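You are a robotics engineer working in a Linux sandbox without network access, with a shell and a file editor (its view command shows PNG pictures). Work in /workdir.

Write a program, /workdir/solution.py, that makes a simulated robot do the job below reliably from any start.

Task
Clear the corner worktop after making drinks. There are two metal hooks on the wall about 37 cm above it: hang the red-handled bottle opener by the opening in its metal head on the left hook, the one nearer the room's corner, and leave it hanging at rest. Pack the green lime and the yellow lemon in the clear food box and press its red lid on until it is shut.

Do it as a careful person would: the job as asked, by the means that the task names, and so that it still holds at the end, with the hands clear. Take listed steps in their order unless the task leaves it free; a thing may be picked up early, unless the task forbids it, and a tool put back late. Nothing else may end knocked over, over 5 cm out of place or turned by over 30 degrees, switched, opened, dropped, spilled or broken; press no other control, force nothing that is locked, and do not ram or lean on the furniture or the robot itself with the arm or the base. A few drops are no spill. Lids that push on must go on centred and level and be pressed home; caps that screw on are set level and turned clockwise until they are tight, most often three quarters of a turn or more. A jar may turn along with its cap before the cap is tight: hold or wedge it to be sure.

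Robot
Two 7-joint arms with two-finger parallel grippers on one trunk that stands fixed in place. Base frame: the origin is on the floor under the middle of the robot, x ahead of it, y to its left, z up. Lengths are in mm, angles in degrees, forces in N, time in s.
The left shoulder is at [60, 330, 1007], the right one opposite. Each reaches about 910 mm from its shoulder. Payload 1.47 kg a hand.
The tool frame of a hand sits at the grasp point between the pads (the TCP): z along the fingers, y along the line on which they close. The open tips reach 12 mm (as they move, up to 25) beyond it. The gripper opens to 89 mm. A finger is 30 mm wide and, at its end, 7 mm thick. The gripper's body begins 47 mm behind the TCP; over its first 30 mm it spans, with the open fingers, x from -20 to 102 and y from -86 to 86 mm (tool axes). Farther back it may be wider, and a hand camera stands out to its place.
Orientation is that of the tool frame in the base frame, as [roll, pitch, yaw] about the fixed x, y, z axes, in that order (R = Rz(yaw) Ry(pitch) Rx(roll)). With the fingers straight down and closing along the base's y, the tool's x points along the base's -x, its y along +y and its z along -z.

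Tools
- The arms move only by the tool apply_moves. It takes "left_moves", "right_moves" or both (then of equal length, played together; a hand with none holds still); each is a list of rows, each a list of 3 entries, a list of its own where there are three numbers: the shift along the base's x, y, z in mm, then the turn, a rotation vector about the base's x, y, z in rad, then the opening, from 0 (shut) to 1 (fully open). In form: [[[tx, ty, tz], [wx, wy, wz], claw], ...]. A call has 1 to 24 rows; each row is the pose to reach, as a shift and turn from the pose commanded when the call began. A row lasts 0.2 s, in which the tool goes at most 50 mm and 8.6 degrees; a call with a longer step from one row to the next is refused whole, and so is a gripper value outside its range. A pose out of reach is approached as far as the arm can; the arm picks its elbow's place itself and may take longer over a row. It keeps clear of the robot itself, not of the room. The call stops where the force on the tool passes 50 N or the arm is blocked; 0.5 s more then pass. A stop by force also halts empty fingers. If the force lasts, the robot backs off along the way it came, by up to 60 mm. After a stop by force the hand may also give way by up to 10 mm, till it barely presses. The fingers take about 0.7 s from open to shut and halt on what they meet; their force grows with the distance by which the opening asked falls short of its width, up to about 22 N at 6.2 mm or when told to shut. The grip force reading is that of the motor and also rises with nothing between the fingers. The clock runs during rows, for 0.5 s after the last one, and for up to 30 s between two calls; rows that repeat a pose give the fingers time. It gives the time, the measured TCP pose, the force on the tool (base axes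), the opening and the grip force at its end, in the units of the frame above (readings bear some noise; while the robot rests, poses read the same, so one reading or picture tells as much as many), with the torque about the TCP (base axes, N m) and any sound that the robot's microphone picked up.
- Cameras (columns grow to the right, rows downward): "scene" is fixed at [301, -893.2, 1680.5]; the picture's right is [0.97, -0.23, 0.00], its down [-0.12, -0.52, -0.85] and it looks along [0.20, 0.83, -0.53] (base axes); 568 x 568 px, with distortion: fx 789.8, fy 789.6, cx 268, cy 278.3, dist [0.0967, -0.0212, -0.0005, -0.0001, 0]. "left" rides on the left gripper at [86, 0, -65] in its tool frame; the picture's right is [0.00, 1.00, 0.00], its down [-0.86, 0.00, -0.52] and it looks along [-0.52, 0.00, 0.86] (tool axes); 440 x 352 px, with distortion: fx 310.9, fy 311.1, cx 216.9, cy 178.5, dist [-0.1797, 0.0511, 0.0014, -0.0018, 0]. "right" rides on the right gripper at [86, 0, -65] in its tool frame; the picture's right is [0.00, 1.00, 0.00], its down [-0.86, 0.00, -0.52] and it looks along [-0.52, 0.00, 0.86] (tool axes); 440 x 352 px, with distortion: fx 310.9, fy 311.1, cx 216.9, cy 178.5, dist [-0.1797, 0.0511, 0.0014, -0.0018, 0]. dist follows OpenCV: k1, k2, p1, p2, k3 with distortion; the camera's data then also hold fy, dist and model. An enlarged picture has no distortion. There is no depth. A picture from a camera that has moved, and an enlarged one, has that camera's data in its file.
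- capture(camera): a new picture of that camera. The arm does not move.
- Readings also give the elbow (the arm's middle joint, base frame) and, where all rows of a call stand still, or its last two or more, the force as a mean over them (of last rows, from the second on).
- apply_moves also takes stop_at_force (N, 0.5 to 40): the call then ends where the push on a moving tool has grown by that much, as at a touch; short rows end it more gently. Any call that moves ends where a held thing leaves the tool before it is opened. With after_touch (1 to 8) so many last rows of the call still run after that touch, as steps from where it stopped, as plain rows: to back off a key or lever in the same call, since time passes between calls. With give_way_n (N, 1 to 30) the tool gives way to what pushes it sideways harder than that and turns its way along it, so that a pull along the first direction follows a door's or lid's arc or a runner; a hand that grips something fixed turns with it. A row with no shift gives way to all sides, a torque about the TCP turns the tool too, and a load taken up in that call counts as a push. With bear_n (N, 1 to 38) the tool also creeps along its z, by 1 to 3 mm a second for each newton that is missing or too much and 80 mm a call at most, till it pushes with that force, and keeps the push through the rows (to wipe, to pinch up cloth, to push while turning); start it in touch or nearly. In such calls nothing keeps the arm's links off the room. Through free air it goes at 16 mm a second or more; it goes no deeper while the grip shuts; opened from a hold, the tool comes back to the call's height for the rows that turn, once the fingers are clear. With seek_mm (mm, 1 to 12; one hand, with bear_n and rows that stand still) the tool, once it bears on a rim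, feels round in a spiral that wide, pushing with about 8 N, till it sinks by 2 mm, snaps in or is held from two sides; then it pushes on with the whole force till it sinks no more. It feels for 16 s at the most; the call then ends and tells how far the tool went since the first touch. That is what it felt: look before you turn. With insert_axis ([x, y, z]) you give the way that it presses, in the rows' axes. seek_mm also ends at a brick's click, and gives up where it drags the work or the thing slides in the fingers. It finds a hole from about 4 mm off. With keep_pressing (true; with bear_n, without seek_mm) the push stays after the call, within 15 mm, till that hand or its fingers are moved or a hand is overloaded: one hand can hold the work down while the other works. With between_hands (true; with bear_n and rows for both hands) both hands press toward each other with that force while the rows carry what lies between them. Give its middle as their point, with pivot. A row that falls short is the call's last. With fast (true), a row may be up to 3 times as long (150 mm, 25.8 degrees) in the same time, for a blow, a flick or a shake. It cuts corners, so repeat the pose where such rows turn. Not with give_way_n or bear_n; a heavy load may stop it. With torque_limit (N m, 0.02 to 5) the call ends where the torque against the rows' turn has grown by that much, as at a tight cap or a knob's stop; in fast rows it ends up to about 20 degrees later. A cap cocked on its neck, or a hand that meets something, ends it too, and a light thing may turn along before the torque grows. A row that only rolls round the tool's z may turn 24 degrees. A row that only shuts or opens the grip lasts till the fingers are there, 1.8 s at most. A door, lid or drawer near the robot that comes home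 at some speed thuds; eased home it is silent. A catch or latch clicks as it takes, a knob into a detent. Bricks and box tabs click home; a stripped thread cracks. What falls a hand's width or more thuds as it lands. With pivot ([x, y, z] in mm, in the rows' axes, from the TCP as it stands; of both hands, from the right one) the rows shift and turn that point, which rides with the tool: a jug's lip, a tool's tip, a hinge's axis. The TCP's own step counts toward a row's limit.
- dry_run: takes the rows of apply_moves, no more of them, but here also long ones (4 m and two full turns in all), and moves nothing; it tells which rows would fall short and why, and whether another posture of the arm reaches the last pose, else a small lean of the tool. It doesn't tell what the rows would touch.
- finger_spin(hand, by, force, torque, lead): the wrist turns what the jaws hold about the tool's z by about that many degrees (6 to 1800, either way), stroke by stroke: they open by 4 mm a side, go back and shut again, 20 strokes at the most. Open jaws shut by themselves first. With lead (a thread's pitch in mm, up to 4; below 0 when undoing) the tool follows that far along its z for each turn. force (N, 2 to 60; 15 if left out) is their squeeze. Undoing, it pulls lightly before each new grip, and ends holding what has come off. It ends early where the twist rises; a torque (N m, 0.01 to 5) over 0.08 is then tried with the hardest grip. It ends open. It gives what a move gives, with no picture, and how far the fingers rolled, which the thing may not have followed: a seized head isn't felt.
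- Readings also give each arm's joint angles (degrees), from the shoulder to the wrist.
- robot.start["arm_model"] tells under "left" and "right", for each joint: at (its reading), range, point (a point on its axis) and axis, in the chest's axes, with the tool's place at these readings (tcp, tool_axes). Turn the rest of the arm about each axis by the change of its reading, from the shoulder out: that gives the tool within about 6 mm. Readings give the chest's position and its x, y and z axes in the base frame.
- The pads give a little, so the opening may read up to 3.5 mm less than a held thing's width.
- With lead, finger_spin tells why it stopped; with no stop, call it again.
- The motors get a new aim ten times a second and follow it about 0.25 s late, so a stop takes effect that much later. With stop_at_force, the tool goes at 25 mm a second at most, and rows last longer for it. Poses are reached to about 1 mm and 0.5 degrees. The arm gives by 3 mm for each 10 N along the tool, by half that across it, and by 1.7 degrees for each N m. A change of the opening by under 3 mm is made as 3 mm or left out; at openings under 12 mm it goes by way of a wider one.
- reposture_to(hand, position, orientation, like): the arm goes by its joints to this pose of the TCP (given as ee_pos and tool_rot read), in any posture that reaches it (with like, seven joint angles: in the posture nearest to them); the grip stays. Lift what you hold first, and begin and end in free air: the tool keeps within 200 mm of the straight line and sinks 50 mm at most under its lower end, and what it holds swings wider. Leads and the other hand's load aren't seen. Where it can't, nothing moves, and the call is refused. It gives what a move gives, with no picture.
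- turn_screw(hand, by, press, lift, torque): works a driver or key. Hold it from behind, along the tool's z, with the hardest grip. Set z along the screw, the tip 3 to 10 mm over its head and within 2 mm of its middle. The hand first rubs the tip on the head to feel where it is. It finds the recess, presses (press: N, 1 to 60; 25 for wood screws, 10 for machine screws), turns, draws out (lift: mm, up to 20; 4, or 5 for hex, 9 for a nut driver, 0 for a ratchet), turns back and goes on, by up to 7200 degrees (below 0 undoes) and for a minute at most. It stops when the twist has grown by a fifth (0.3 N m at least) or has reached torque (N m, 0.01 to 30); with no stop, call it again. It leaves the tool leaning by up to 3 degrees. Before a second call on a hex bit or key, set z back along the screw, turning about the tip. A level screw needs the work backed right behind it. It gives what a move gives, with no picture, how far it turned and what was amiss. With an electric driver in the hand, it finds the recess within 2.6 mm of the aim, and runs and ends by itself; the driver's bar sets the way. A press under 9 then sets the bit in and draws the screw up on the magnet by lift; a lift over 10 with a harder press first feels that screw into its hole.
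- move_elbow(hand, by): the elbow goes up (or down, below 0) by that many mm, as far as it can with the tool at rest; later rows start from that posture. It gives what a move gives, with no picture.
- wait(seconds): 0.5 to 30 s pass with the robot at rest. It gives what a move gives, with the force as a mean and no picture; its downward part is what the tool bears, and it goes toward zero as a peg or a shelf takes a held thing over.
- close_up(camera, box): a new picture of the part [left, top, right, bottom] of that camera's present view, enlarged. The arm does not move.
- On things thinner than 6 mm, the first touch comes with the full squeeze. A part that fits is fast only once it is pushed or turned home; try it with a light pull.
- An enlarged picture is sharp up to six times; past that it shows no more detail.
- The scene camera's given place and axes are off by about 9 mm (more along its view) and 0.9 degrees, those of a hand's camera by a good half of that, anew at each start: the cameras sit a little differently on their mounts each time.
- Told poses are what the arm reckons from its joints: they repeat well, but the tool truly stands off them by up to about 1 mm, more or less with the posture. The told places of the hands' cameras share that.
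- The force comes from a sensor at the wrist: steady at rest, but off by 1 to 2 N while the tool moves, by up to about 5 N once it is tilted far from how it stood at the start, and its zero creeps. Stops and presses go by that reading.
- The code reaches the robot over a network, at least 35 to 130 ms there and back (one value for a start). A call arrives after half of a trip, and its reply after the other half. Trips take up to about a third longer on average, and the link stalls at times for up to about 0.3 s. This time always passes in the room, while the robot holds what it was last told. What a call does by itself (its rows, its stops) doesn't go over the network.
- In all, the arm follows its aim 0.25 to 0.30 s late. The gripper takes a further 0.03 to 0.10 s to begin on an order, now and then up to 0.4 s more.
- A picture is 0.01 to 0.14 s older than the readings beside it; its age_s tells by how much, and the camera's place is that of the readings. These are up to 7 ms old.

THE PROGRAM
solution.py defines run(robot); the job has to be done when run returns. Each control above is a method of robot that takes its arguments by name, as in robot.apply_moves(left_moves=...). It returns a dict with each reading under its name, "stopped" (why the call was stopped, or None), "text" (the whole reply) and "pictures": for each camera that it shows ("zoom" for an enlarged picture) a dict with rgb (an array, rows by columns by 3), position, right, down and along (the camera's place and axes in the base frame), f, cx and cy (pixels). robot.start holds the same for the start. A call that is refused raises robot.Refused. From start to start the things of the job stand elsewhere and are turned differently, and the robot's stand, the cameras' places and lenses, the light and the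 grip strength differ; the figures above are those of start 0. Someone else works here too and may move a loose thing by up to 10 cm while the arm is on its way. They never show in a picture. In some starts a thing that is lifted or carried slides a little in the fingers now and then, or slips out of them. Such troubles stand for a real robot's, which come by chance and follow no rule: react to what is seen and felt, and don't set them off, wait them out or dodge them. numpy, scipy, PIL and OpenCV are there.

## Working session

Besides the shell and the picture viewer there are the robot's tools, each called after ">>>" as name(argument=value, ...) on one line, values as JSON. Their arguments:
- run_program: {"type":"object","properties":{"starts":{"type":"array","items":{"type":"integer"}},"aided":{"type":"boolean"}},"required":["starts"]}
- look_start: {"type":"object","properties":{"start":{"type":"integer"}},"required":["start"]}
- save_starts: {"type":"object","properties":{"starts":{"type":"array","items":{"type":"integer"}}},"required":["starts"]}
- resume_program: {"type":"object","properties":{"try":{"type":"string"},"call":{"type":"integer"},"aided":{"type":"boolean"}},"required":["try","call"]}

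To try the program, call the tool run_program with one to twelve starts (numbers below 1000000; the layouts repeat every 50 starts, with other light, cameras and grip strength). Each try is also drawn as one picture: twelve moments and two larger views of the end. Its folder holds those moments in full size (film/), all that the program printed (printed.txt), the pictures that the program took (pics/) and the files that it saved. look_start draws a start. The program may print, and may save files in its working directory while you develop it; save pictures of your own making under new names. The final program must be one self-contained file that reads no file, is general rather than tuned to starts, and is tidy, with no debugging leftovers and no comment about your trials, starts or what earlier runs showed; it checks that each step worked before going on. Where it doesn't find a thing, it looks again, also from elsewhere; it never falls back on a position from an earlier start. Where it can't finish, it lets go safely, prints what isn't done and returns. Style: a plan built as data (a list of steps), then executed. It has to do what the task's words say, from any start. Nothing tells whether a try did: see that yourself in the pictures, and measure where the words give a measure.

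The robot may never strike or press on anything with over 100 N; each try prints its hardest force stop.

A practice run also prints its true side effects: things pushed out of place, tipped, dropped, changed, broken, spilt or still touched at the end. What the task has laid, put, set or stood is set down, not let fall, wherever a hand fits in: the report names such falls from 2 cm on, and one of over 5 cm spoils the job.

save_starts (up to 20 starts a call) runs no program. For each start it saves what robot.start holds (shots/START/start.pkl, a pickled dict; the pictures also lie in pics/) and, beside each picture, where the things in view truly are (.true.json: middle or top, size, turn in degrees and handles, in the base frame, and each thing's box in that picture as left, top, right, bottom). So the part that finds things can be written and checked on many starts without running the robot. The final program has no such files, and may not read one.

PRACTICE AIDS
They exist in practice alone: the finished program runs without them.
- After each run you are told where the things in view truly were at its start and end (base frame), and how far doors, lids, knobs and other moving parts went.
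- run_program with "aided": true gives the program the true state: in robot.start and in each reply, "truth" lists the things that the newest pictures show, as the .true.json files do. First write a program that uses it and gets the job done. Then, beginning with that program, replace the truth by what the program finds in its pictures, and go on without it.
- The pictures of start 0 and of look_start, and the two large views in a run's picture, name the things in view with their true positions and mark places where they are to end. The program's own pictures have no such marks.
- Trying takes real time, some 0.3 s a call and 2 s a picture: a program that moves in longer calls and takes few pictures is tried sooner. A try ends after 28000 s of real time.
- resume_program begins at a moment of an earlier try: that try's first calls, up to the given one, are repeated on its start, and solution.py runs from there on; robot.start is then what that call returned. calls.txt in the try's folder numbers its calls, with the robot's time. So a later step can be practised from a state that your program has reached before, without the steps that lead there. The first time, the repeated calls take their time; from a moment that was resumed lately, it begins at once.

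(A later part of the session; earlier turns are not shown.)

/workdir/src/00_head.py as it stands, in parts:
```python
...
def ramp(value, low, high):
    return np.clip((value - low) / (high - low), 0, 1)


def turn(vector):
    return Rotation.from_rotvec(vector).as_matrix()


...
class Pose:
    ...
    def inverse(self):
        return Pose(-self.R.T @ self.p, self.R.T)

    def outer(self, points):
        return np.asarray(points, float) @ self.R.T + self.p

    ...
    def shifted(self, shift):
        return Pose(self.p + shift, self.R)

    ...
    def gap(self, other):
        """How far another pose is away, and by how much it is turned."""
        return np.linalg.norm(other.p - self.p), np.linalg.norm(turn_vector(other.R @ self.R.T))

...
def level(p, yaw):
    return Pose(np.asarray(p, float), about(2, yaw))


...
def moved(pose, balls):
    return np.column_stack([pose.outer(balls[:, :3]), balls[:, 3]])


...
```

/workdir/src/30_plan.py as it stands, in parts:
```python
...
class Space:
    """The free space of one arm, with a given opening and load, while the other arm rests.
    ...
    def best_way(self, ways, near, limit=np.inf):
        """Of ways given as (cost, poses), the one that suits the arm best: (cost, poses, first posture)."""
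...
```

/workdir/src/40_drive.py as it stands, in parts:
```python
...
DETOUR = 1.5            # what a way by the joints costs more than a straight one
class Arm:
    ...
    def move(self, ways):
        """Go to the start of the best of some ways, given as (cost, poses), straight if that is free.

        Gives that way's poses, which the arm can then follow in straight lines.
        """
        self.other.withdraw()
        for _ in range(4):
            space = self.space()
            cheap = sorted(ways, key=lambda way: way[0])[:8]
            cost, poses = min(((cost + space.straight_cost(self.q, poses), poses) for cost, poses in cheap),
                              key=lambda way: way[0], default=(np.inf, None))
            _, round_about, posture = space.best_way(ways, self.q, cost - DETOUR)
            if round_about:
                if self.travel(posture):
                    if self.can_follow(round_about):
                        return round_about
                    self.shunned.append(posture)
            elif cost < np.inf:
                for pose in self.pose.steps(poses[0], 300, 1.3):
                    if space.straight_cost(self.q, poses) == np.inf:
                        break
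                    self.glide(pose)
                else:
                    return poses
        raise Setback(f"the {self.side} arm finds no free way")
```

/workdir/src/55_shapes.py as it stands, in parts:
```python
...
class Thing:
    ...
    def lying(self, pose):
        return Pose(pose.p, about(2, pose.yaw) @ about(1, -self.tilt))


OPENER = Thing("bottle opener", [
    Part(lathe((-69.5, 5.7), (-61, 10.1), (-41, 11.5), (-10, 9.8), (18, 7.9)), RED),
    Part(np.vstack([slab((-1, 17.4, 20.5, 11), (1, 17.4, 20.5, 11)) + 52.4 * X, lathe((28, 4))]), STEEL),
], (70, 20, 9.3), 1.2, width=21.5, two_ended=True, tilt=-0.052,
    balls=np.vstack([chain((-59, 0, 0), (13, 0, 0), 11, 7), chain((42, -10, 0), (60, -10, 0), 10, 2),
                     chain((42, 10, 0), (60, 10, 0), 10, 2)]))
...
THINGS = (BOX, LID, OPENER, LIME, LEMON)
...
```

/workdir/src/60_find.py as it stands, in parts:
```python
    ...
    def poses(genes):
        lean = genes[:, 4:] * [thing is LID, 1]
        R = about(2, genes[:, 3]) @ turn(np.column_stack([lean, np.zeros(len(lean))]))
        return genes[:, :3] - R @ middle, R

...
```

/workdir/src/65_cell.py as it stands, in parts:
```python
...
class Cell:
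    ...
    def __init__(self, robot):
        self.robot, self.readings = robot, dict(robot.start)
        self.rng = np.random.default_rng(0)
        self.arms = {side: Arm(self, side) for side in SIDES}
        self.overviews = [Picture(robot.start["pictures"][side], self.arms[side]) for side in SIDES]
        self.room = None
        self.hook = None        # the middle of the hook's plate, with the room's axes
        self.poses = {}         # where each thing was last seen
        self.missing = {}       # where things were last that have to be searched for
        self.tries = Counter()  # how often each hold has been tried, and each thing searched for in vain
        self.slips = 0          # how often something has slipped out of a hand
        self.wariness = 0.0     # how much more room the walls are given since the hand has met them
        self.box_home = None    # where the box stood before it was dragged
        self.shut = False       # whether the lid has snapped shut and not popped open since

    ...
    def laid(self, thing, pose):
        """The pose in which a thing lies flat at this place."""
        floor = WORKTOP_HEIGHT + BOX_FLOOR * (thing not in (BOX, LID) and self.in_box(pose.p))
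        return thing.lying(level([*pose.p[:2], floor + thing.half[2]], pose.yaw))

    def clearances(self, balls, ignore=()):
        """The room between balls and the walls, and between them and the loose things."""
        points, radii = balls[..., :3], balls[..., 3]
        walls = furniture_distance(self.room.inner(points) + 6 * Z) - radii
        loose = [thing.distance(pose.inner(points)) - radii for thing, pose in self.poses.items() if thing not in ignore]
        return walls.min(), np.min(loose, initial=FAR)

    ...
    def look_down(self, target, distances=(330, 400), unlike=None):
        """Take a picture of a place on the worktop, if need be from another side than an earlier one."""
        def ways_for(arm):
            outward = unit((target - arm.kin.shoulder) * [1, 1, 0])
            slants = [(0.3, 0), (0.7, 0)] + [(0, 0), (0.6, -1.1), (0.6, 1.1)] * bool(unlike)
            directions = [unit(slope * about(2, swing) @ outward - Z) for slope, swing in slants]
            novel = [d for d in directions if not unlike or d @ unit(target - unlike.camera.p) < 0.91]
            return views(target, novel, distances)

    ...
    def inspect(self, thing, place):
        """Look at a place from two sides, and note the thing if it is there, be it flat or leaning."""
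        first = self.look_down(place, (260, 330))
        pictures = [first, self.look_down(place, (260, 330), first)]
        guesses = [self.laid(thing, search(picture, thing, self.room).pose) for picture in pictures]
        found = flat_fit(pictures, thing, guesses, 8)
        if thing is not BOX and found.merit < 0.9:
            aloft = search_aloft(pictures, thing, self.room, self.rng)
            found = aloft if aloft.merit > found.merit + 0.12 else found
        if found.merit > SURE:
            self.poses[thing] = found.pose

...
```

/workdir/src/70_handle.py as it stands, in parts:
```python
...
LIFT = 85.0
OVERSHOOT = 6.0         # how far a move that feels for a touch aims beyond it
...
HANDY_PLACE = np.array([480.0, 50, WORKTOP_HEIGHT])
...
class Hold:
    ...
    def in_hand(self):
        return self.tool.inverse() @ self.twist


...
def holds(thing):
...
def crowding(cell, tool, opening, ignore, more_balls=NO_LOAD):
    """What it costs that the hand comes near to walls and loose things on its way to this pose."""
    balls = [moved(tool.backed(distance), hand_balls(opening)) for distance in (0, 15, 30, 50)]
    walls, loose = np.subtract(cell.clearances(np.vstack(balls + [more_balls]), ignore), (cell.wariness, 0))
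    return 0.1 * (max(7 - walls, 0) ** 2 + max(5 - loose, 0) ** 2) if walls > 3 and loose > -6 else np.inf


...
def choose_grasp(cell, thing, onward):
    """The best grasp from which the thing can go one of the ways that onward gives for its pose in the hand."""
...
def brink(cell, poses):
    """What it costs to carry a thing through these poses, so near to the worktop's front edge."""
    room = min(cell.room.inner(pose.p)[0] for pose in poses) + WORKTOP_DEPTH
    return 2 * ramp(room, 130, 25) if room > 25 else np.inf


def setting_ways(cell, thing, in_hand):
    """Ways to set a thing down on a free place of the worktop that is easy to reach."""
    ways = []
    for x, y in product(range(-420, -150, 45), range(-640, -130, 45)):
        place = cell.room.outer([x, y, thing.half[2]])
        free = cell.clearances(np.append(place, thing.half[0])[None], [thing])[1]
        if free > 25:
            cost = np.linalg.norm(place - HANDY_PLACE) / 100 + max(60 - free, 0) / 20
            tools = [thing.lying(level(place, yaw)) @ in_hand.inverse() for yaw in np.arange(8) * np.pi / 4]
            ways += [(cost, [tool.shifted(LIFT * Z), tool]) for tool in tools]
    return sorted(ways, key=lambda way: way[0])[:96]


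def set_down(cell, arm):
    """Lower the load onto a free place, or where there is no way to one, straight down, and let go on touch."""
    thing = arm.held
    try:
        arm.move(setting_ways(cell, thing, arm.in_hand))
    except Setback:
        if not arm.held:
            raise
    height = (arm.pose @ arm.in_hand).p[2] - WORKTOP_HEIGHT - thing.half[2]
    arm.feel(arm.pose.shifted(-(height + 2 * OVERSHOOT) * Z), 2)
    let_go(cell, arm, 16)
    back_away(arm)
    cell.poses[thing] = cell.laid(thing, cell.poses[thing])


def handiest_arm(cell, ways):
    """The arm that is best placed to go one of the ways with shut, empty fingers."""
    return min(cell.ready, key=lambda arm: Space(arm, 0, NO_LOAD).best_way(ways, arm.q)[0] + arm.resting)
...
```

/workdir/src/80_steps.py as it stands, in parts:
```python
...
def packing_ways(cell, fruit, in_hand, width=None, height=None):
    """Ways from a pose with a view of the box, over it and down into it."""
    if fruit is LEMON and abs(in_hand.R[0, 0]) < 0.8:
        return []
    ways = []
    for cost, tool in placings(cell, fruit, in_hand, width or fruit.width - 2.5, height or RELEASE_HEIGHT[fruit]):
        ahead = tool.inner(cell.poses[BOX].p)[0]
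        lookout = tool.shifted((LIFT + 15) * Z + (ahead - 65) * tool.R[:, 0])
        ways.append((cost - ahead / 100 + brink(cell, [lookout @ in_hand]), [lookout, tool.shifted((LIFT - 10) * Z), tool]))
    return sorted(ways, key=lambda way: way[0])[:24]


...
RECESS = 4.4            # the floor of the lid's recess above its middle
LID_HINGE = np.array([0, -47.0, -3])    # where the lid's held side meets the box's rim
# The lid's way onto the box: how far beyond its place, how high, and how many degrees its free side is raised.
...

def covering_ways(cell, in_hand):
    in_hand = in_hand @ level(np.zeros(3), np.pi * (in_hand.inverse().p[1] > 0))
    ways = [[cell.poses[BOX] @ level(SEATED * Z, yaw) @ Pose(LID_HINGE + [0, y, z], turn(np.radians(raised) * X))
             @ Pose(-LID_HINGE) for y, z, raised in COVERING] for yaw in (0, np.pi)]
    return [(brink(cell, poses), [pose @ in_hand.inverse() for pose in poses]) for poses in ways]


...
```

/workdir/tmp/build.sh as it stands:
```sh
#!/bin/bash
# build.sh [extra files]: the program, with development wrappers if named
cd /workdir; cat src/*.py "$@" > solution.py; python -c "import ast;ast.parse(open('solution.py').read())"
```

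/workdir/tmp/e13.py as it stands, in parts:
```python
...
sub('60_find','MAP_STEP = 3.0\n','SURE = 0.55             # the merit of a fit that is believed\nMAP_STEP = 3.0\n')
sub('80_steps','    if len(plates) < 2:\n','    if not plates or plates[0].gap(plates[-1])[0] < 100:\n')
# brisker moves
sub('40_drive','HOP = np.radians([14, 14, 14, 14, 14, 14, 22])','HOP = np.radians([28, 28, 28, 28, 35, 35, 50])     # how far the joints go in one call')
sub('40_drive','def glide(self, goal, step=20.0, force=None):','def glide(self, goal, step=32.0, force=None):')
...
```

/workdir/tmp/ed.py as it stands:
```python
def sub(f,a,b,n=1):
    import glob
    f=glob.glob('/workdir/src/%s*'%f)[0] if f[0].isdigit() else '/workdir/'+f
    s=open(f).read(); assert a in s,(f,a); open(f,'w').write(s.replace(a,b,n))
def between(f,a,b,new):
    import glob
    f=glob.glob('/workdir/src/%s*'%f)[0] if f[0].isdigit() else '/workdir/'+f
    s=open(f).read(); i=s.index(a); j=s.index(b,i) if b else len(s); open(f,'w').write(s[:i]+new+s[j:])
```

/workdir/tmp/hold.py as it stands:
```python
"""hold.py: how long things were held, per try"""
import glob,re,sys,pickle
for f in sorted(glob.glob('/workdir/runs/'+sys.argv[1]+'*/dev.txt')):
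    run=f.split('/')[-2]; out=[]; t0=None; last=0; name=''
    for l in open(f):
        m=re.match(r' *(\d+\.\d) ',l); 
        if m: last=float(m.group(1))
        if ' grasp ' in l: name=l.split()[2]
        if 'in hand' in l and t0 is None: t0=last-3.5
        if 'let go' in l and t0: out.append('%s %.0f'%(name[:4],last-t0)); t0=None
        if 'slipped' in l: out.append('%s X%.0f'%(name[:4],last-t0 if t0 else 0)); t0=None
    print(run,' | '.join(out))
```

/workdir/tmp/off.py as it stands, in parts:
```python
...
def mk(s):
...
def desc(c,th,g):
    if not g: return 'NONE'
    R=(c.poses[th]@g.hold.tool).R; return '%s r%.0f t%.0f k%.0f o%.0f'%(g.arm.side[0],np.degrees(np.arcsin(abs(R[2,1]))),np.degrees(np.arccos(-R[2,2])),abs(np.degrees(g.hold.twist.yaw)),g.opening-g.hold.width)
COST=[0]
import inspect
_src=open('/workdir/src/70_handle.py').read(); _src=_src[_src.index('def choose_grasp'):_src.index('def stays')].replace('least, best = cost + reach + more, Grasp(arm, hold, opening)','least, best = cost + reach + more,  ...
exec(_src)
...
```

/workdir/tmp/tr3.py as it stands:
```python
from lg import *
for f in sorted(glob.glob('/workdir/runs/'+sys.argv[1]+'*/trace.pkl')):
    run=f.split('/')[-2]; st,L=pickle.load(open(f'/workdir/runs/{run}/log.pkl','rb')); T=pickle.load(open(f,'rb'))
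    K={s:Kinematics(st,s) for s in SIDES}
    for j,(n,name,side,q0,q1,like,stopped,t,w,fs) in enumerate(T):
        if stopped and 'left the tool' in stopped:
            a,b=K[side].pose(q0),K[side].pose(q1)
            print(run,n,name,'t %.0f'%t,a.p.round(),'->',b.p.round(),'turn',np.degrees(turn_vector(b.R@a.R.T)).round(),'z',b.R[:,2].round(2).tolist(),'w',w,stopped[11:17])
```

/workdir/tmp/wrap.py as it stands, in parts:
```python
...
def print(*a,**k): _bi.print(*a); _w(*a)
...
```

```bash
cd /workdir; python tmp/hold.py 037; W=150 tmp/d 037_start30 "STEP put the lid on" | head -22; grep -c . runs/037_start30/calls.txt; cd tmp; python tr3.py 037; W=150 ./d 037_start23 "STEP put the lid on" | grep -v "lime\|lemon" | head -40
```

```text
037_start16 bott 23 | lime 15 | lemo 16 | lid 19
037_start23 bott X0 | bott X6 | bott X0 | bott 22 | lime 15 | lemo 15 | lid X14
037_start29 bott 21 | lime 15 | lemo 15 | lid 20
037_start3 bott X0 | bott 21 | lime 15 | lemo 15 | lid 35
037_start30 bott X0 | bott X6 | bott 21 | lime 15 | lemo 15 | lid X10
037_start36 bott 23 | lime 14 | lemo 15 | lid 18
 350.6 STEP put the lid on (real 332s, call 192)
 350.6 grasp lid ('left', [0.06, 0.0, -1.0], 'k0', 'o40') 1.6s
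 361.9 #40 lid seen 0.91/0.94 [410.7 -28.8 814.6] moved 3 err [1.7 1.2 1.6] -0°
 366.1 #41 lid seen 0.90/0.91 [411. -30.4 813.6] moved 2 err [2. -0.4 0.6] -0°
 373.4 feel left 4.9 [0.6 -0.7 4.8] [422.2 -70.6 842.6] [0.3 0. 0.9]
 381.1 travel left True shunned 0 5s [24. -20. 3. 137. 1. 63. -34.]
 381.1 #42 in hand 0.89 [-13.4 -42.5 29.5] [-179.8 -0.3 0.4] w 12.1 err [0. -1.2 0.2] -1°
 381.1 #42 food box seen 1.00/0.66 [340.7 151.7 829.8] moved 2 err [0.7 -0.3 -0.2] -0°
 381.1 #42 lime seen 0.85/1.00 [358.7 124.7 827. ] moved 3 err [-0.3 -1.3 0. ] -9°
 385.6 ! apply_moves stopped in row 7 (left hand): the held thing left the tool; the commanded pose is now the measured one None
 387.8 ! apply_moves None thud, thud
Setback: the lid slipped out of the hand.
Setback: the lid is nowhere to be seen.
Setback: the lid is nowhere to be seen.
Setback: the lid is nowhere to be seen.
Setback: the lid is nowhere to be seen.
Setback: the lid is nowhere to be seen.
Setback: the lid is nowhere to be seen.
Not done: put the lid on.
Not done: press the lid shut.
Not done: put the food box back.
 535.0 STEP withdraw the hands (real 542s, call 305)
308
037_start23 68 apply_moves t 111 [725.  37. 828.] -> [725.  37. 913.] turn [-0. -0. -0.] z [0.17, 0.15, -0.97] w 0.0 row 4 
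037_start23 106 apply_moves t 170 [ 761.  156. 1192.] -> [ 765.  156. 1191.] turn [-0.  0. -0.] z [0.82, 0.15, -0.55] w 0.0 row 1 
037_start23 184 apply_moves t 345 [743. 296. 912.] -> [742. 298. 861.] turn [0. 0. 0.] z [0.04, -0.03, -1.0] w 0.0 row 18
037_start23 315 apply_moves t 596 [584. 137. 894.] -> [583. 137. 893.] turn [-0.  0. -0.] z [0.07, -0.03, -1.0] w 0.0 row 1 
037_start3 55 reposture_to t 91 [761. 418. 915.] -> [763. 356. 985.] turn [-1. -6. 18.] z [0.26, 0.08, -0.96] w 0.0 ft han
037_start30 66 apply_moves t 126 [541. 465. 915.] -> [ 581.  352. 1055.] turn [ -7. -19.  35.] z [0.06, 0.1, -0.99] w 0.0 row 6 
037_start30 95 apply_moves t 180 [ 618.  240. 1191.] -> [ 618.  279. 1192.] turn [ -8.  -7. -31.] z [0.6, -0.3, -0.74] w 0.0 row 5 
037_start30 210 apply_moves t 386 [258.  86. 936.] -> [258.  85. 912.] turn [0. 0. 0.] z [0.12, 0.08, -0.99] w 0.0 row 7 
 556.4 STEP put the lid on (real 531s, call 295)
 556.4 grasp lid ('left', [0.06, -0.0, -1.0], 'k0', 'o40') 0.3s
 567.0 #49 lid seen 0.86/0.94 [559.5 -129.7 814.7] moved 1 err [0.5 0.3 1.7] -0°
 571.1 #50 lid seen 0.96/0.91 [559.5 -130.1 813.7] moved 1 err [0.5 -0.1 0.7] -0°
 578.3 feel left 5.1 [-0.4 0.7 5. ] [569.7 -89.9 842.9] [0.1 0. -0.1]
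 585.2 #51 in hand 1.00 [-10.7 42.1 33. ] [-175.8 -0. 1.1] w 12.1 err [0.1 1.3 0.4] 0°
 585.2 #51 food box seen 1.00/0.69 [624.4 121.3 829.7] moved 1 err [1.4 0.3 -0.3] 0°
 595.6 feel left 1.8 [-0. -0.2 1.8] [584.2 137.8 894.7] [0.2 -0.3 2.2]
 596.1 ! apply_moves stopped in row 1 (left hand): the held thing left the tool; the commanded pose is now the measured one None
Setback: the lid slipped out of the hand.
 609.2 #55 inspect lid 0.99 (array([622.3, 121.6, 866.2]), 'tilt 11', 'err [0.3 0.6 0.2] 0°')
 609.2 grasp lid ('left', [0.19, -0.02, -0.98], 'k0', 'o40') 0.2s
 613.6 #56 lid seen 0.99/0.95 [622.8 120.9 866.7] moved 1 err [0.8 -0.1 0.7] 0°
 617.5 #57 lid seen 0.87/0.90 [622.7 121.4 865.8] moved 1 err [0.7 0.4 -0.2] 0°
Setback: the fingers did not catch the lid.
 634.2 STEP press the lid shut (real 606s, call 340)
 640.7 #59 lid seen 0.95/0.81 [626.5 120.8 861.4] moved 1 err [-0.5 -0.2 0.4] 0°
 649.4 feel left 6.7 [0.6 0.3 6.6] [627.1 121.2 889.8] [0.1 0.3 0.7]
 655.4 ! apply_moves None snap
 659.4 ! apply_moves None pop
 666.0 feel left 6.4 [0.2 -0.1 6.4] [626.7 120.8 889.6] [0.5 0. 0.7]
 669.0 ! apply_moves None snap
 669.0 bear 38 [629.8 120.6 887.7] [-10.9 1.7 36.8]
 678.6 STEP put the food box back (real 657s, call 360)
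 678.6 STEP withdraw the hands (real 657s, call 360)
END real 666s
```

View /workdir/runs/037_start30/film.png

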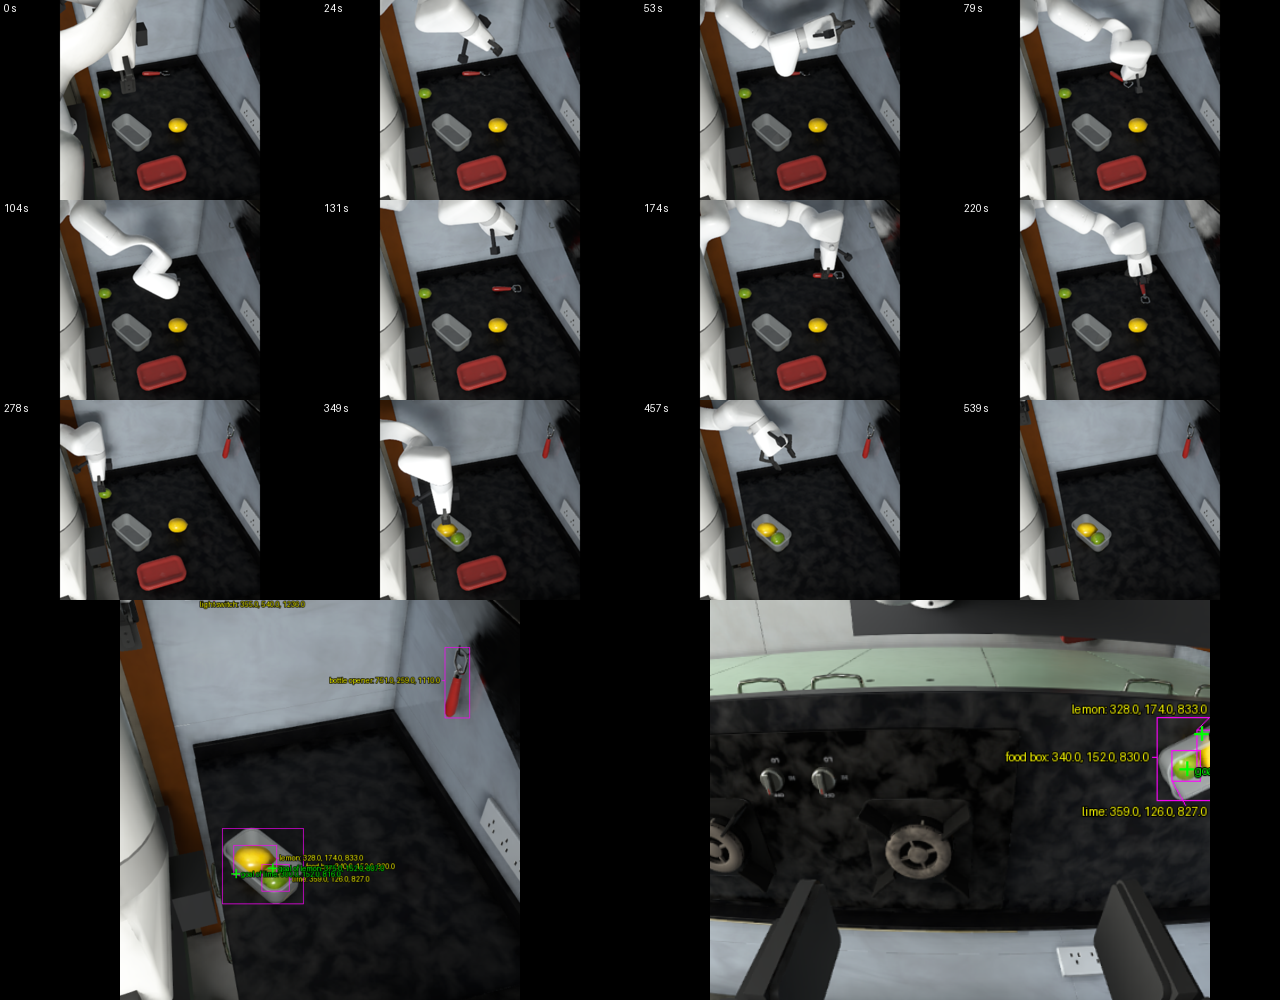

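```bash
cd /workdir; W=150 tmp/d 037_start3 "STEP put the lid on" | grep -v "lime\|lemon" | head -50; W=130 tmp/d 037_start36 | head -12; awk 'NR>=40 && NR<=66 {printf "%s %s %s | ", $1,$2,substr($4,1,5)}' runs/037_start36/calls.txt
```

```text
 337.8 STEP put the lid on (real 302s, call 196)
 337.8 grasp lid ('left', [0.06, 0.0, -1.0], 'k0', 'o40') 0.6s
 348.1 #33 lid seen 0.99/0.93 [509.7 -80.6 814. ] moved 2 err [0.7 -0.6 1. ] 0°
 352.2 #34 lid seen 0.99/0.88 [509.8 -80. 813.2] moved 1 err [0.8 0. 0.2] 0°
 359.5 feel left 5.3 [-0.2 -0.7 5.3] [520.3 -120.1 842.7] [0. 0.5 0.4]
 365.6 #35 in hand 0.89 [-12.2 -42.4 30.3] [180. -0.2 -0.1] w 12.0 err [0.2 0.2 -0.2] 0°
 365.6 #35 food box seen 1.00/0.66 [480.6 99.7 829.9] moved 1 err [0.6 -0.3 -0.1] 0°
 376.9 feel left 8.9 [-0. -0.1 8.9] [446.1 75.6 894. ] [-0.4 -0.1 -0.8]
 376.9 #36 in hand 0.94 [-12.3 -42.5 29. ] [-177.1 0.2 -2. ] w 12.0 err [-0.2 -0.4 -1.9] 0°
 381.8 #37 in hand 0.93 [-12.3 -42.6 28.9] [-176.9 0.3 -1.4] w 12.0 err [-0.8 -0.1 -0.7] 0°
 381.8 #37 food box seen 1.00/0.61 [484. 100.8 829.8] moved 4 err [0. -1.2 -0.2] -0°
 395.4 feel left 4.4 [0.1 0.2 4.4] [450.8 78.1 890.5] [0.4 0. 0.7]
 395.4 #38 in hand 0.94 [-12.3 -42.6 28.8] [-176.8 0.3 -1. ] w 12.0 err [-0.7 -1.2 -1.6] -0°
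 397.4 let go lid True w 12.0->24.0 [486.3 101.8 859.4] in box [0.3 -2.5 29.7] [-0.4 -0.7 1.7]
 405.3 STEP press the lid shut (real 375s, call 232)
 409.6 #40 lid seen 1.00/0.90 [487.9 103.5 860.2] moved 2 err [-0.1 0.5 -0.8] 0°
 418.0 feel left 6.3 [0.3 0.1 6.3] [487.3 102.9 889.5] [0. 0.3 1. ]
 421.0 ! apply_moves None snap
 428.9 STEP put the food box back (real 398s, call 243)
 432.6 DRAG lid [-74.7 14. 0. ]
 437.0 #42 lid seen 1.00/0.88 [488.5 101.3 860.7] moved 1 err [-0.5 -0.7 1.7] 0°
 446.3 feel left 6.4 [0.6 1.3 6.2] [482. 96.5 890.7] [0. 0. 0.3]
 450.5 bear 5 [408.9 109.6 890.6] [2.2 0.1 3.7]
 457.2 STEP withdraw the hands (real 426s, call 258)
END real 428s
  59.4 STEP hang the bottle opener (real 49s, call 36)
  59.4 grasp bottle opener ('left', [-0.0, -0.05, -1.0], 'k0', 'o44') 0.6s
  68.7 #7 bottle opener seen 0.93/0.88 [622.8 316.9 809.1] moved 1 err [-0.2 -1.1 -2.9] -1°
  73.1 #8 bottle opener NOT SEEN 0.08/1.00 [616.7 248.9 812.6] moved 68 err [47.7 0.9 0.6] -171°
  80.1 #9 bottle opener seen 0.95/1.00 [568.2 247.7 809.3] err [-0.8 -0.3 -2.7] -1°
  80.1 grasp bottle opener ('left', [-0.01, -0.05, -1.0], 'k0', 'o44') 0.3s
  86.1 #10 bottle opener seen 0.94/0.90 [567.9 245.2 809.2] moved 3 err [-1.1 -2.8 -2.8] -1°
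  90.5 #11 bottle opener seen 0.83/1.00 [566.9 242.9 809.1] moved 2 err [-2.1 -5.1 -2.9] -0°
 104.0 #12 in hand 0.66 [12.8 -0.3 14.9] [-176.5 -3.5 -13.2] w 22.1 err [-3.9 1. -2.7] -3°
 107.1 travel left True shunned 0 3s [99. 16. -91. 98. 14. 39. 9.]
 122.0 feel left 5.1 [-0.4 -0.3 5. ] [777.5 157.7 1091.5] [-0.6 -0.5 0.9]
 123.6 let go bottle opener True w 22.1->46.5 [792.2 157.8 1104.5] in box [-0.4 -0.4 -0.1]
40 66.0 repos | 41 67.4 repos | 42 68.7 repos | 43 69.2 captu | 44 73.1 apply | 45 73.5 captu | 46 74.7 apply | 47 75.9 apply | 48 78.7 apply | 49 80.1 apply | 50 80.6 captu | 51 83.2 apply | 52 86.1 apply | 53 86.6 captu | 54 90.5 apply | 55 91.0 captu | 56 92.4 apply | 57 96.5 apply | 58 98.1 apply | 59 99.5 apply | 60 101.7 apply | 61 104.0 apply | 62 104.5 captu | 63 105.9 repos | 64 107.1 repos | 65 110.1 apply | 66 112.1 apply | 
```

```bash
cd /workdir; for r in 16 29 30; do W=150 tmp/d 037_start$r | sed -n '1,/STEP pack the lime/p' | grep -v "in hand\|feel left" | head -12; done; W=150 tmp/d 037_start23 | sed -n '1,/STEP pack the lime/p' | grep -v "seen\|feel left"
```

```text
  73.7 STEP hang the bottle opener (real 59s, call 41)
  73.7 grasp bottle opener None 0.2s
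  73.7 grasp bottle opener None 0.1s
  73.7 DRAG bottle opener [-2.2 -90. 0. ]
  86.7 #7 bottle opener seen 0.89/0.52 [489.5 501.9 809.3] moved 2 err [0.5 -0.1 -2.7] -0°
 101.6 bear 5 [432. 420.2 828.5] [0.1 6.2 9.7]
 125.0 #10 inspect bottle opener 0.85 (array([463.3, 462.9, 809.2]), 'tilt 3', 'err [0.3 0.9 -2.8] -0°')
 125.0 grasp bottle opener ('left', [-0.1, 0.15, -0.98], 'k0', 'o44') 1.6s
 142.4 #11 bottle opener seen 0.92/0.89 [465.4 465.5 809.2] moved 3 err [2.4 3.5 -2.8] -0°
 147.0 #12 bottle opener seen 0.89/0.89 [465.7 465.4 809.3] moved 0 err [2.7 3.4 -2.7] -0°
 161.8 travel left True shunned 0 5s [-89. -25. 68. 97. 53. 72. -43.]
 163.8 travel left True shunned 0 2s [-84. -24. 66. 97. 47. 68. -38.]
  70.3 STEP hang the bottle opener (real 57s, call 43)
  70.3 grasp bottle opener None 0.2s
  70.3 grasp bottle opener None 0.1s
  70.3 DRAG bottle opener [-89.9 -3.5 0. ]
  78.0 #7 bottle opener seen 0.86/0.68 [780.1 118.7 809.2] moved 2 err [0.1 -0.3 -2.8] 0°
  92.1 bear 5 [692.8 164.3 828.2] [3.1 -0.3 10.7]
 113.9 #10 inspect bottle opener 0.84 (array([689. , 113.8, 809.8]), 'tilt 3', 'err [-1. -1.2 -2.2] 0°')
 113.9 grasp bottle opener ('left', [-0.0, -0.05, -1.0], 'k0', 'o44') 0.4s
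 118.3 #11 lid seen 0.95/0.46 [461.3 -77.7 813.9] moved 5 err [2.3 2.3 0.9] 1°
 118.3 #11 lemon seen 0.99/0.39 [639.9 -89.2 828. ] moved 8 err [5.9 5.8 -0. ] -38°
 118.3 #11 bottle opener seen 0.83/1.00 [689.3 112.8 809.3] moved 1 err [-0.7 -2.2 -2.7] -0°
 122.9 #12 bottle opener seen 0.81/0.92 [689.1 113.2 809.1] moved 0 err [-0.9 -1.8 -2.9] -0°
  50.1 STEP hang the bottle opener (real 41s, call 29)
  50.1 grasp bottle opener None 0.1s
  50.1 grasp bottle opener None 0.1s
  50.1 DRAG bottle opener [-13.9 -88.9 0. ]
  58.6 #7 bottle opener seen 0.91/1.00 [536.5 502.8 809.2] moved 6 err [-1.5 0.8 -2.8] -2°
  58.6 grasp bottle opener None 0.1s
  58.6 grasp bottle opener None 0.1s
  58.6 DRAG bottle opener [-14.2 -88.9 0. ]
  63.1 #8 bottle opener seen 0.91/1.00 [536.8 502.4 809.2] moved 1 err [-1.2 0.4 -2.8] -1°
  77.9 bear 5 [576.6 414.5 828.3] [0.8 6.7 11.5]
  99.1 #11 inspect bottle opener 0.84 (array([547. , 459.1, 809.7]), 'tilt 3', 'err [-1. 5.1 -1.3] 1°')
  99.1 grasp bottle opener ('left', [-0.17, 0.26, -0.95], 'k0', 'o44') 1.8s
  82.4 STEP hang the bottle opener (real 66s, call 53)
  82.4 grasp bottle opener ('left', [0.17, 0.14, -0.97], 'k-40', 'o76') 3.4s
  96.5 travel left True shunned 1 9s [31. 61. -9. 30. -4. 84. 75.]
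 110.8 ! apply_moves stopped in row 4 (left hand): the held thing left the tool; the commanded pose is now the measured one None
Setback: the bottle opener slipped out of the hand.
 133.3 #12 inspect bottle opener 0.91 (array([782.6, 14.1, 809.3]), 'tilt 3', 'err [-1.4 0.1 -2.7] 0°')
 133.3 grasp bottle opener ('left', [0.45, -0.11, -0.88], 'k-40', 'o76') 0.6s
 147.7 grasp bottle opener ('left', [0.21, 0.03, -0.98], 'k0', 'o44') 0.3s
 168.0 travel left True shunned 0 2s [58. 25. -53. 81. 13. 34. 8.]
 168.0 #17 in hand 0.71 [12.3 0.3 24.5] [168.3 -0.2 30.6] w 21.6 err [-3.5 -0.8 -0.2] -1°
 170.5 ! apply_moves stopped in row 1 (left hand): the held thing left the tool; the commanded pose is now the measured one thud
Setback: the bottle opener slipped out of the hand.
 196.1 #21 inspect bottle opener 0.91 (array([809.6, 224.1, 809.7]), 'tilt 3', 'err [0.6 0.1 2.7] 0°')
 196.1 grasp bottle opener None 1.1s
 196.1 grasp bottle opener ('left', [0.3, -0.07, -0.95], 'k0', 'o44') 0.7s
 217.9 SET DOWN bottle opener
 229.5 let go bottle opener True w 21.2->36.7 [732.7 307.4 809.1] in box [0.3 0.1 -0.5]
 232.9 grasp bottle opener None 6.2s
 232.9 grasp bottle opener ('left', [0.05, -0.0, -1.0], 'k0', 'o44') 2.0s
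 256.6 SET DOWN bottle opener
 267.8 let go bottle opener True w 21.6->37.2 [732.9 307.8 809.4] in box [0.4 0. -0.6]
 271.2 grasp bottle opener None 5.6s
 271.2 grasp bottle opener ('left', [0.05, 0.17, -0.98], 'k0', 'o44') 2.1s
 294.8 SET DOWN bottle opener
 305.7 let go bottle opener True w 21.9->38.4 [733. 308.5 809. ] in box [0.3 -0.1 -0.2]
 309.1 grasp bottle opener None 6.3s
 309.1 grasp bottle opener ('left', [0.05, -0.0, -1.0], 'k0', 'o44') 2.4s
 338.7 SET DOWN bottle opener
 344.8 ! apply_moves stopped in row 18 (left hand): the held thing left the tool; the commanded pose is now the measured one None
Setback: the bottle opener slipped out of the hand.
 353.6 grasp bottle opener None 5.2s
 353.6 grasp bottle opener ('left', [0.15, 0.11, -0.98], 'k0', 'o44') 2.0s
 378.9 SET DOWN bottle opener
 390.0 let go bottle opener True w 22.4->38.8 [732.2 307.9 809.2] in box [0. 0.1 -0.2]
 393.4 grasp bottle opener ('left', [0.01, 0.22, -0.97], 'k-40', 'o76') 6.2s
 421.2 travel left True shunned 0 4s [48. 21. -40. 81. 3. 34. 14.]
 421.2 #36 in hand 0.75 [15.1 -1.3 23.9] [-167.3 -1.1 -30.6] w 22.4 err [-3. -2.6 -1.8] -3°
 439.5 let go bottle opener True w 22.4->46.8 [893. 155.8 1107.5] in box [0.5 -0.9 -0.4]
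 446.2 STEP pack the lime (real 427s, call 235)
```

```bash
cd /workdir/tmp; W=150 ./d 037_start3 "STEP find the corner" | head -14; cat > e15.py <<'E'
from ed import *
between('80_steps','LID_HINGE = ','def covering_ways','''LID_HINGE = np.array([0, 47.0, -3])     # where the lid's free side meets the box's rim
# The lid's way onto the box: how far beyond its place, how high, and how many degrees its held side is raised.
# From a view of the box it comes down beyond it and is drawn on: its tabs and its free side square the box up.
COVERING = [(92, 80, 0), (58, 24, 8), (58, 2.5, 8), (-3, 2.5, 8), (-2.3, 2.5, 0), (-2.3, -OVERSHOOT, 0)]


''')
sub('80_steps','turn(np.radians(raised) * X))','turn(-np.radians(raised) * X))')
sub('70_handle','return 2 * ramp(room, 130, 25) if room > 25 else np.inf','return 6 * ramp(room, 150, 25) if room > 25 else np.inf')
sub('80_steps','cost - ahead / 100 + brink(cell, [lookout @ in_hand])','cost - ahead / 100 + brink(cell, [lookout @ in_hand]) / 3')
between('70_handle','def setting_ways','def set_down','''def setting_ways(cell, thing, in_hand):
    """Ways to set a thing down on a free place of the worktop where it is easy to take again."""
    ways = []
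    for x, y, yaw in product(range(-430, -150, 40), range(-650, -130, 40), np.arange(8) * np.pi / 4):
        pose = thing.lying(level(cell.room.outer([x, y, thing.half[2]]), yaw))
        free = cell.clearances(moved(pose, thing.balls), [thing])[1]
        if free > 20:
            tool = pose @ in_hand.inverse()
            cost = np.linalg.norm(pose.p - HANDY_PLACE) / 100 + max(60 - free, 0) / 20
            cost += (thing is OPENER) * (1 - np.cos(yaw - cell.room.yaw))
            cost += 2 * sum(pose.gap(other)[0] < 60 and pose.gap(other)[1] < 1 for other in cell.set_places[thing])
            ways.append((cost, [tool.shifted(LIFT * Z), tool]))
    ways.sort(key=lambda way: way[0])
    return [(cost + crowding(cell, poses[-1], thing.width + 16, [thing]), poses) for cost, poses in ways[:96]]


''')
sub('70_handle','''    cell.poses[thing] = cell.laid(thing, cell.poses[thing])


def handiest''','''    cell.poses[thing] = cell.laid(thing, cell.poses[thing])
    cell.set_places[thing].append(cell.poses[thing])


def handiest''')
sub('65_cell','''        self.slips = 0 ''','''        self.set_places = {thing: [] for thing in THINGS}   # where things have been set down
        self.slips = 0 ''')
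sub('40_drive','cost - DETOUR)','cost - DETOUR * (2 if self.held else 1))')
E
python e15.py; cat > q11.py <<'E'
from off import *
for s in (23,25,5,43):
    c=mk(s); th=OPENER; t=time.time(); h=min(holds(th),key=lambda h:h.cost+(h.in_hand.R[0,0]<0)); W=setting_ways(c,th,h.in_hand); t1=time.time()-t
    a=c.arms['left']; cost,poses,q=Space(a,22,moved(h.in_hand,th.balls)).best_way(W,a.q); p=poses[-1]@h.in_hand
    c.poses[th]=c.laid(th,p); g=choose_grasp(c,th,partial(hanging_ways,c))
    print(s,'%.2fs'%t1,'%.1f'%cost,p.p,np.degrees(p.yaw).round(),desc(c,th,g),'%.1f'%COST[0])
E
python q11.py
```

```text
   0.0 STEP find the corner (real 0s, call 0)
   0.0 room [877.4 503.9 800. ] -0.21
   0.0 STEP ready the right arm (real 1s, call 0)
   mount 0.92 [-4.3 -0.6 6.4]
  25.9 room [881.2 507.7 800. ] -0.27
  25.9 STEP ready the left arm (real 20s, call 16)
   mount 1.00 [-13.9 0.4 11.9]
  42.4 room [876.2 503.2 800. ] 0.21
  42.4 STEP look the worktop over (real 33s, call 27)
  42.4 #3 food box seen 1.00/1.00 [403.7 117.9 830.2] err [-2.3 1.9 0.2] 0°
  42.4 #3 lid seen 0.99/1.00 [506.4 -77.3 813.7] err [-2.6 2.7 0.7] 0°
  42.4 #3 bottle opener seen 0.99/1.00 [757.8 401.8 809.3] err [-4.2 1.8 -2.7] -1°
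  42.4 #3 lime seen 0.99/1.00 [466.9 383.6 823. ] err [-5.1 -0.4 0. ] -5°
  42.4 #3 lemon seen 1.00/1.00 [734.8 95.7 828. ] err [-6.2 -0.3 0. ] 7°
23 0.24s 1.4 [497.   42.  809.3] -45.0 l r0 t12 k0 o22 1.6
25 0.23s 2.5 [657.   42.  809.3] 45.0 l r0 t12 k0 o22 1.6
5 0.23s 0.8 [497.   32.  809.3] 0.0 l r0 t12 k0 o22 2.1
43 0.23s 0.5 [497.   52.  809.3] 0.0 l r0 t12 k0 o22 1.5
```

```bash
cd /workdir; grep -n -B6 -A4 "finds no free" runs/037_start3/dev.txt | cut -c1-150; tmp/build.sh tmp/wrap.py
```

```text
18-  63.2 grasp bottle opener ('left', [0.18, 0.03, -0.98], 'k0', 'o44') 1.0s
19-  75.3 #7 bottle opener seen 0.91/0.78 [762.1 402.8 809.2] moved 4 err [0.1 2.8 -2.8] -1°
20-  79.6 #8 bottle opener seen 0.92/0.78 [762.6 404.4 809.1] moved 2 err [0.6 4.4 -2.9] -1°
21-  90.6 ! reposture_to stopped (left hand): the held thing left the tool; the commanded pose is now the measured one None
22-Setback: the bottle opener slipped out of the hand.
23- 103.3 #10 lemon seen 0.96/0.37 [742.7 96.4 828. ] moved 8 err [1.7 0.4 0. ] 2°
24:Setback: the right arm finds no free way.
25- 154.8 #15 inspect bottle opener 0.81 (array([788.7, 380.4, 810. ]), 'tilt 3', 'err [-1.3 2.4 -2. ] -1°')
26- 154.8 grasp bottle opener ('left', [0.09, 0.16, -0.98], 'k0', 'o44') 0.4s
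27- 166.3 #16 bottle opener seen 0.84/0.76 [789.1 378.3 809.1] moved 2 err [-0.9 0.3 -2.9] -1°
28- 170.8 #17 bottle opener seen 0.86/0.79 [787.3 380.9 809.2] moved 3 err [-2.7 2.9 -2.8] -1°
```

```bash
cd /workdir/tmp; python - <<'E'
from ed import *
sub('65_cell','''        first = self.look_down(place, (260, 330))
        pictures = [first, self.look_down(place, (260, 330), first)]''','''        first = self.look_down(place, (260, 330, 400))
        pictures = [first, self.look_down(place, (260, 330, 400), first)]''')
sub('65_cell','[(0, 0), (0.6, -1.1), (0.6, 1.1)] * bool(unlike)','[(0, 0), (0.6, -1.1), (0.6, 1.1), (1.2, -0.3), (1.2, 0.3)] * bool(unlike)')
E
cd ..; tmp/build.sh tmp/wrap.py
```

```text
(no output)
```

>>> run_program(starts=[30,24,25,35,43,47,48,49], aided=true)

```text
start 30: the program ran to its end; ended at 423 s after 230 calls; force stops 0; side effects: none; picture: runs/038_start30/film.png
truly, at the start (base frame, mm): bottle opener middle [538.0, 502.0, 812.0], turned -10.0 degrees; left corner hook top [753.0, 258.0, 1172.0], turned -90.0 degrees; lime middle [270.0, 417.0, 823.0], turned 174.0 degrees; food box middle [341.0, 153.0, 830.0], turned -60.0 degrees; lemon middle [533.0, 145.0, 828.0], turned -179.0 degrees
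truly, at the end (base frame, mm): bottle opener middle [752.0, 257.0, 1108.0], turned -178.0 degrees; left corner hook top [753.0, 258.0, 1172.0], turned -90.0 degrees; food box middle [339.0, 151.0, 830.0], turned -60.0 degrees; lemon middle [326.0, 170.0, 832.0], turned 70.0 degrees; light switch middle [355.0, 540.0, 1236.0], turned to 6.0 degrees (shut -6.0, open 6.0)
truly, parts that move: left pan cupboard door turns from 0 (shut) to 88 (open) degrees: 0 at the start, 0 to 0 on the way, 0 at the end; light switch turns from -6 (shut) to 6 (open) degrees: 6 at the start, 6 to 6 on the way, 6 at the end
Setback: the bottle opener slipped out of the hand.
Setback: the bottle opener slipped out of the hand.
END real 413s

start 24: the program ran to its end; ended at 340 s after 188 calls; force stops 0; side effects: none; picture: runs/038_start24/film.png
truly, at the start (base frame, mm): bottle opener middle [571.0, 186.0, 812.0], turned 134.0 degrees; left corner hook top [853.0, 158.0, 1172.0], turned -90.0 degrees; lime middle [394.0, 257.0, 823.0], turned -99.0 degrees; food box middle [395.0, 42.0, 830.0], turned -88.0 degrees; lemon middle [710.0, 0.0, 828.0], turned 0.0 degrees
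truly, at the end (base frame, mm): bottle opener middle [851.0, 157.0, 1108.0], turned -158.0 degrees; left corner hook top [853.0, 158.0, 1172.0], turned -90.0 degrees; food box middle [389.0, 49.0, 830.0], turned -93.0 degrees; light switch middle [455.0, 440.0, 1236.0], turned to 6.0 degrees (shut -6.0, open 6.0)
truly, parts that move: left pan cupboard door turns from 0 (shut) to 88 (open) degrees: 0 at the start, 0 to 0 on the way, 0 at the end; right pan cupboard door turns from 0 (shut) to 100 (open) degrees: 0 at the start, 0 to 0 on the way, 0 at the end; light switch turns from -6 (shut) to 6 (open) degrees: 6 at the start, 6 to 6 on the way, 6 at the end
END real 344s

start 25: the program ran to its end; ended at 359 s after 195 calls; force stops 0; side effects: none; picture: runs/038_start25/film.png
truly, at the start (base frame, mm): bottle opener middle [774.0, 115.0, 812.0], turned -137.0 degrees; left corner hook top [903.0, 158.0, 1172.0], turned -90.0 degrees; lime middle [514.0, 266.0, 823.0], turned 93.0 degrees; food box middle [504.0, 50.0, 830.0], turned -99.0 degrees; lemon middle [815.0, -137.0, 828.0], turned -86.0 degrees; light switch middle [505.0, 440.0, 1236.0], turned to 6.0 degrees (shut -6.0, open 6.0)
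truly, at the end (base frame, mm): bottle opener middle [901.0, 157.0, 1108.0], turned -175.0 degrees; left corner hook top [903.0, 158.0, 1172.0], turned -90.0 degrees; lime middle [508.0, 82.0, 827.0], turned -3.0 degrees; food box middle [502.0, 52.0, 830.0], turned -99.0 degrees; light switch middle [505.0, 440.0, 1236.0], turned to 6.0 degrees (shut -6.0, open 6.0)
truly, parts that move: light switch turns from -6 (shut) to 6 (open) degrees: 6 at the start, 6 to 6 on the way, 6 at the end; left pan cupboard door turns from 0 (shut) to 88 (open) degrees: 0 at the start, 0 to 0 on the way, 0 at the end
END real 358s

start 35: the program ran to its end; ended at 338 s after 186 calls; force stops 0; side effects: none; picture: runs/038_start35/film.png
truly, at the start (base frame, mm): bottle opener middle [750.0, 196.0, 812.0], turned -142.0 degrees; left corner hook top [853.0, 158.0, 1172.0], turned -90.0 degrees; lime middle [552.0, 315.0, 823.0], turned -2.0 degrees; food box middle [410.0, 69.0, 830.0], turned 101.0 degrees; lemon middle [621.0, 121.0, 828.0], turned 1.0 degrees; light switch middle [455.0, 440.0, 1236.0], turned to 6.0 degrees (shut -6.0, open 6.0)
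truly, at the end (base frame, mm): bottle opener middle [849.0, 160.0, 1110.0], turned 25.0 degrees; left corner hook top [853.0, 158.0, 1172.0], turned -90.0 degrees; food box middle [410.0, 70.0, 830.0], turned 101.0 degrees; light switch middle [455.0, 440.0, 1236.0], turned to 6.0 degrees (shut -6.0, open 6.0)
truly, parts that move: light switch turns from -6 (shut) to 6 (open) degrees: 6 at the start, 6 to 6 on the way, 6 at the end; right pan cupboard door turns from 0 (shut) to 100 (open) degrees: 0 at the start, 0 to 0 on the way, 0 at the end
Setback: the bottle opener slipped out of the hand.
END real 331s

start 43: the program ran to its end; ended at 1729 s after 869 calls; force stops 0; side effects: none; picture: runs/038_start43/film.png
truly, at the start (base frame, mm): bottle opener middle [837.0, 377.0, 812.0], turned 23.0 degrees; left corner hook top [903.0, 208.0, 1172.0], turned -90.0 degrees; lime middle [425.0, 462.0, 823.0], turned 178.0 degrees; food box middle [558.0, 285.0, 830.0], turned 90.0 degrees; lemon middle [689.0, 1.0, 828.0], turned -90.0 degrees; light switch middle [505.0, 490.0, 1236.0], turned to 6.0 degrees (shut -6.0, open 6.0); lid middle [559.0, -80.0, 813.0], turned 0.0 degrees
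truly, at the end (base frame, mm): bottle opener middle [900.0, 206.0, 1108.0], turned -132.0 degrees; left corner hook top [903.0, 208.0, 1172.0], turned -90.0 degrees; food box middle [538.0, 284.0, 830.0], turned 84.0 degrees; light switch middle [505.0, 490.0, 1236.0], turned to 6.0 degrees (shut -6.0, open 6.0)
truly, parts that move: light switch turns from -6 (shut) to 6 (open) degrees: 6 at the start, 6 to 6 on the way, 6 at the end; left pan cupboard door turns from 0 (shut) to 88 (open) degrees: 0 at the start, 0 to 0 on the way, 0 at the end; right sliding door slides from 0 (shut) to 560 (open) mm: 0 at the start, 0 to 0 on the way, 0 at the end
Setback: the lime could not be picked up.
Setback: the fingers do not get round the lime.
Setback: the lime could not be picked up.
Setback: the lid slipped out of the hand.
Setback: the lid slipped out of the hand.
Setback: the lid could not be picked up.
Setback: the lid could not be picked up.
Setback: the lid could not be picked up.
Setback: the lid slipped out of the hand.
END real 1767s

start 47: the program ran to its end; ended at 426 s after 237 calls; force stops 0; side effects: none; picture: runs/038_start47/film.png
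truly, at the start (base frame, mm): bottle opener middle [713.0, 330.0, 812.0], turned -13.0 degrees; left corner hook top [803.0, 208.0, 1172.0], turned -90.0 degrees; lime middle [570.0, 387.0, 823.0], turned -92.0 degrees; food box middle [658.0, 117.0, 830.0], turned -132.0 degrees; lemon middle [624.0, -44.0, 828.0], turned -85.0 degrees; light switch middle [405.0, 490.0, 1236.0], turned to 6.0 degrees (shut -6.0, open 6.0); lid middle [459.0, -80.0, 813.0], turned 0.0 degrees
truly, at the end (base frame, mm): bottle opener middle [794.0, 209.0, 1110.0], turned 128.0 degrees; left corner hook top [803.0, 208.0, 1172.0], turned -90.0 degrees; food box middle [658.0, 117.0, 830.0], turned -132.0 degrees; light switch middle [405.0, 490.0, 1236.0], turned to 6.0 degrees (shut -6.0, open 6.0)
truly, parts that move: light switch turns from -6 (shut) to 6 (open) degrees: 6 at the start, 6 to 6 on the way, 6 at the end
Setback: the left arm was stopped on its way: stopped (left hand): the arm was blocked (forearm on something outside); the commanded pose is now the measured one.
Setback: the bottle opener slipped out of the hand.
Setback: the bottle opener slipped out of the hand.
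END real 391s

start 48: the program ran to its end; ended at 320 s after 174 calls; force stops 0; side effects: none; picture: runs/038_start48/film.png
truly, at the start (base frame, mm): bottle opener middle [661.0, 371.0, 812.0], turned -178.0 degrees; left corner hook top [853.0, 158.0, 1172.0], turned -90.0 degrees; lime middle [451.0, 229.0, 823.0], turned -97.0 degrees; food box middle [461.0, -19.0, 830.0], turned -178.0 degrees; lemon middle [813.0, 3.0, 828.0], turned -91.0 degrees; light switch middle [455.0, 440.0, 1236.0], turned to 6.0 degrees (shut -6.0, open 6.0)
truly, at the end (base frame, mm): bottle opener middle [851.0, 157.0, 1108.0], turned 175.0 degrees; left corner hook top [853.0, 158.0, 1172.0], turned -90.0 degrees; food box middle [460.0, -21.0, 830.0], turned -178.0 degrees; light switch middle [455.0, 440.0, 1236.0], turned to 6.0 degrees (shut -6.0, open 6.0)
truly, parts that move: light switch turns from -6 (shut) to 6 (open) degrees: 6 at the start, 6 to 6 on the way, 6 at the end; left pan cupboard door turns from 0 (shut) to 88 (open) degrees: 0 at the start, 0 to 0 on the way, 0 at the end
END real 310s

start 49: the program ran to its end; ended at 312 s after 182 calls; force stops 0; side effects: none; picture: runs/038_start49/film.png
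truly, at the start (base frame, mm): bottle opener middle [692.0, 270.0, 812.0], turned 66.0 degrees; left corner hook top [853.0, 158.0, 1172.0], turned -90.0 degrees; lime middle [460.0, 149.0, 823.0], turned -87.0 degrees; food box middle [655.0, 21.0, 830.0], turned 13.0 degrees; lemon middle [642.0, 152.0, 828.0], turned 177.0 degrees; lid middle [509.0, -130.0, 813.0], turned 0.0 degrees
truly, at the end (base frame, mm): bottle opener middle [847.0, 158.0, 1109.0], turned 137.0 degrees; left corner hook top [853.0, 158.0, 1172.0], turned -90.0 degrees; food box middle [655.0, 17.0, 830.0], turned 13.0 degrees; light switch middle [455.0, 440.0, 1236.0], turned to 6.0 degrees (shut -6.0, open 6.0)
truly, parts that move: left pan cupboard door turns from 0 (shut) to 88 (open) degrees: 0 at the start, 0 to 0 on the way, 0 at the end; light switch turns from -6 (shut) to 6 (open) degrees: 6 at the start, 6 to 6 on the way, 6 at the end
Setback: the left hand does not reach that far.
END real 296s
```

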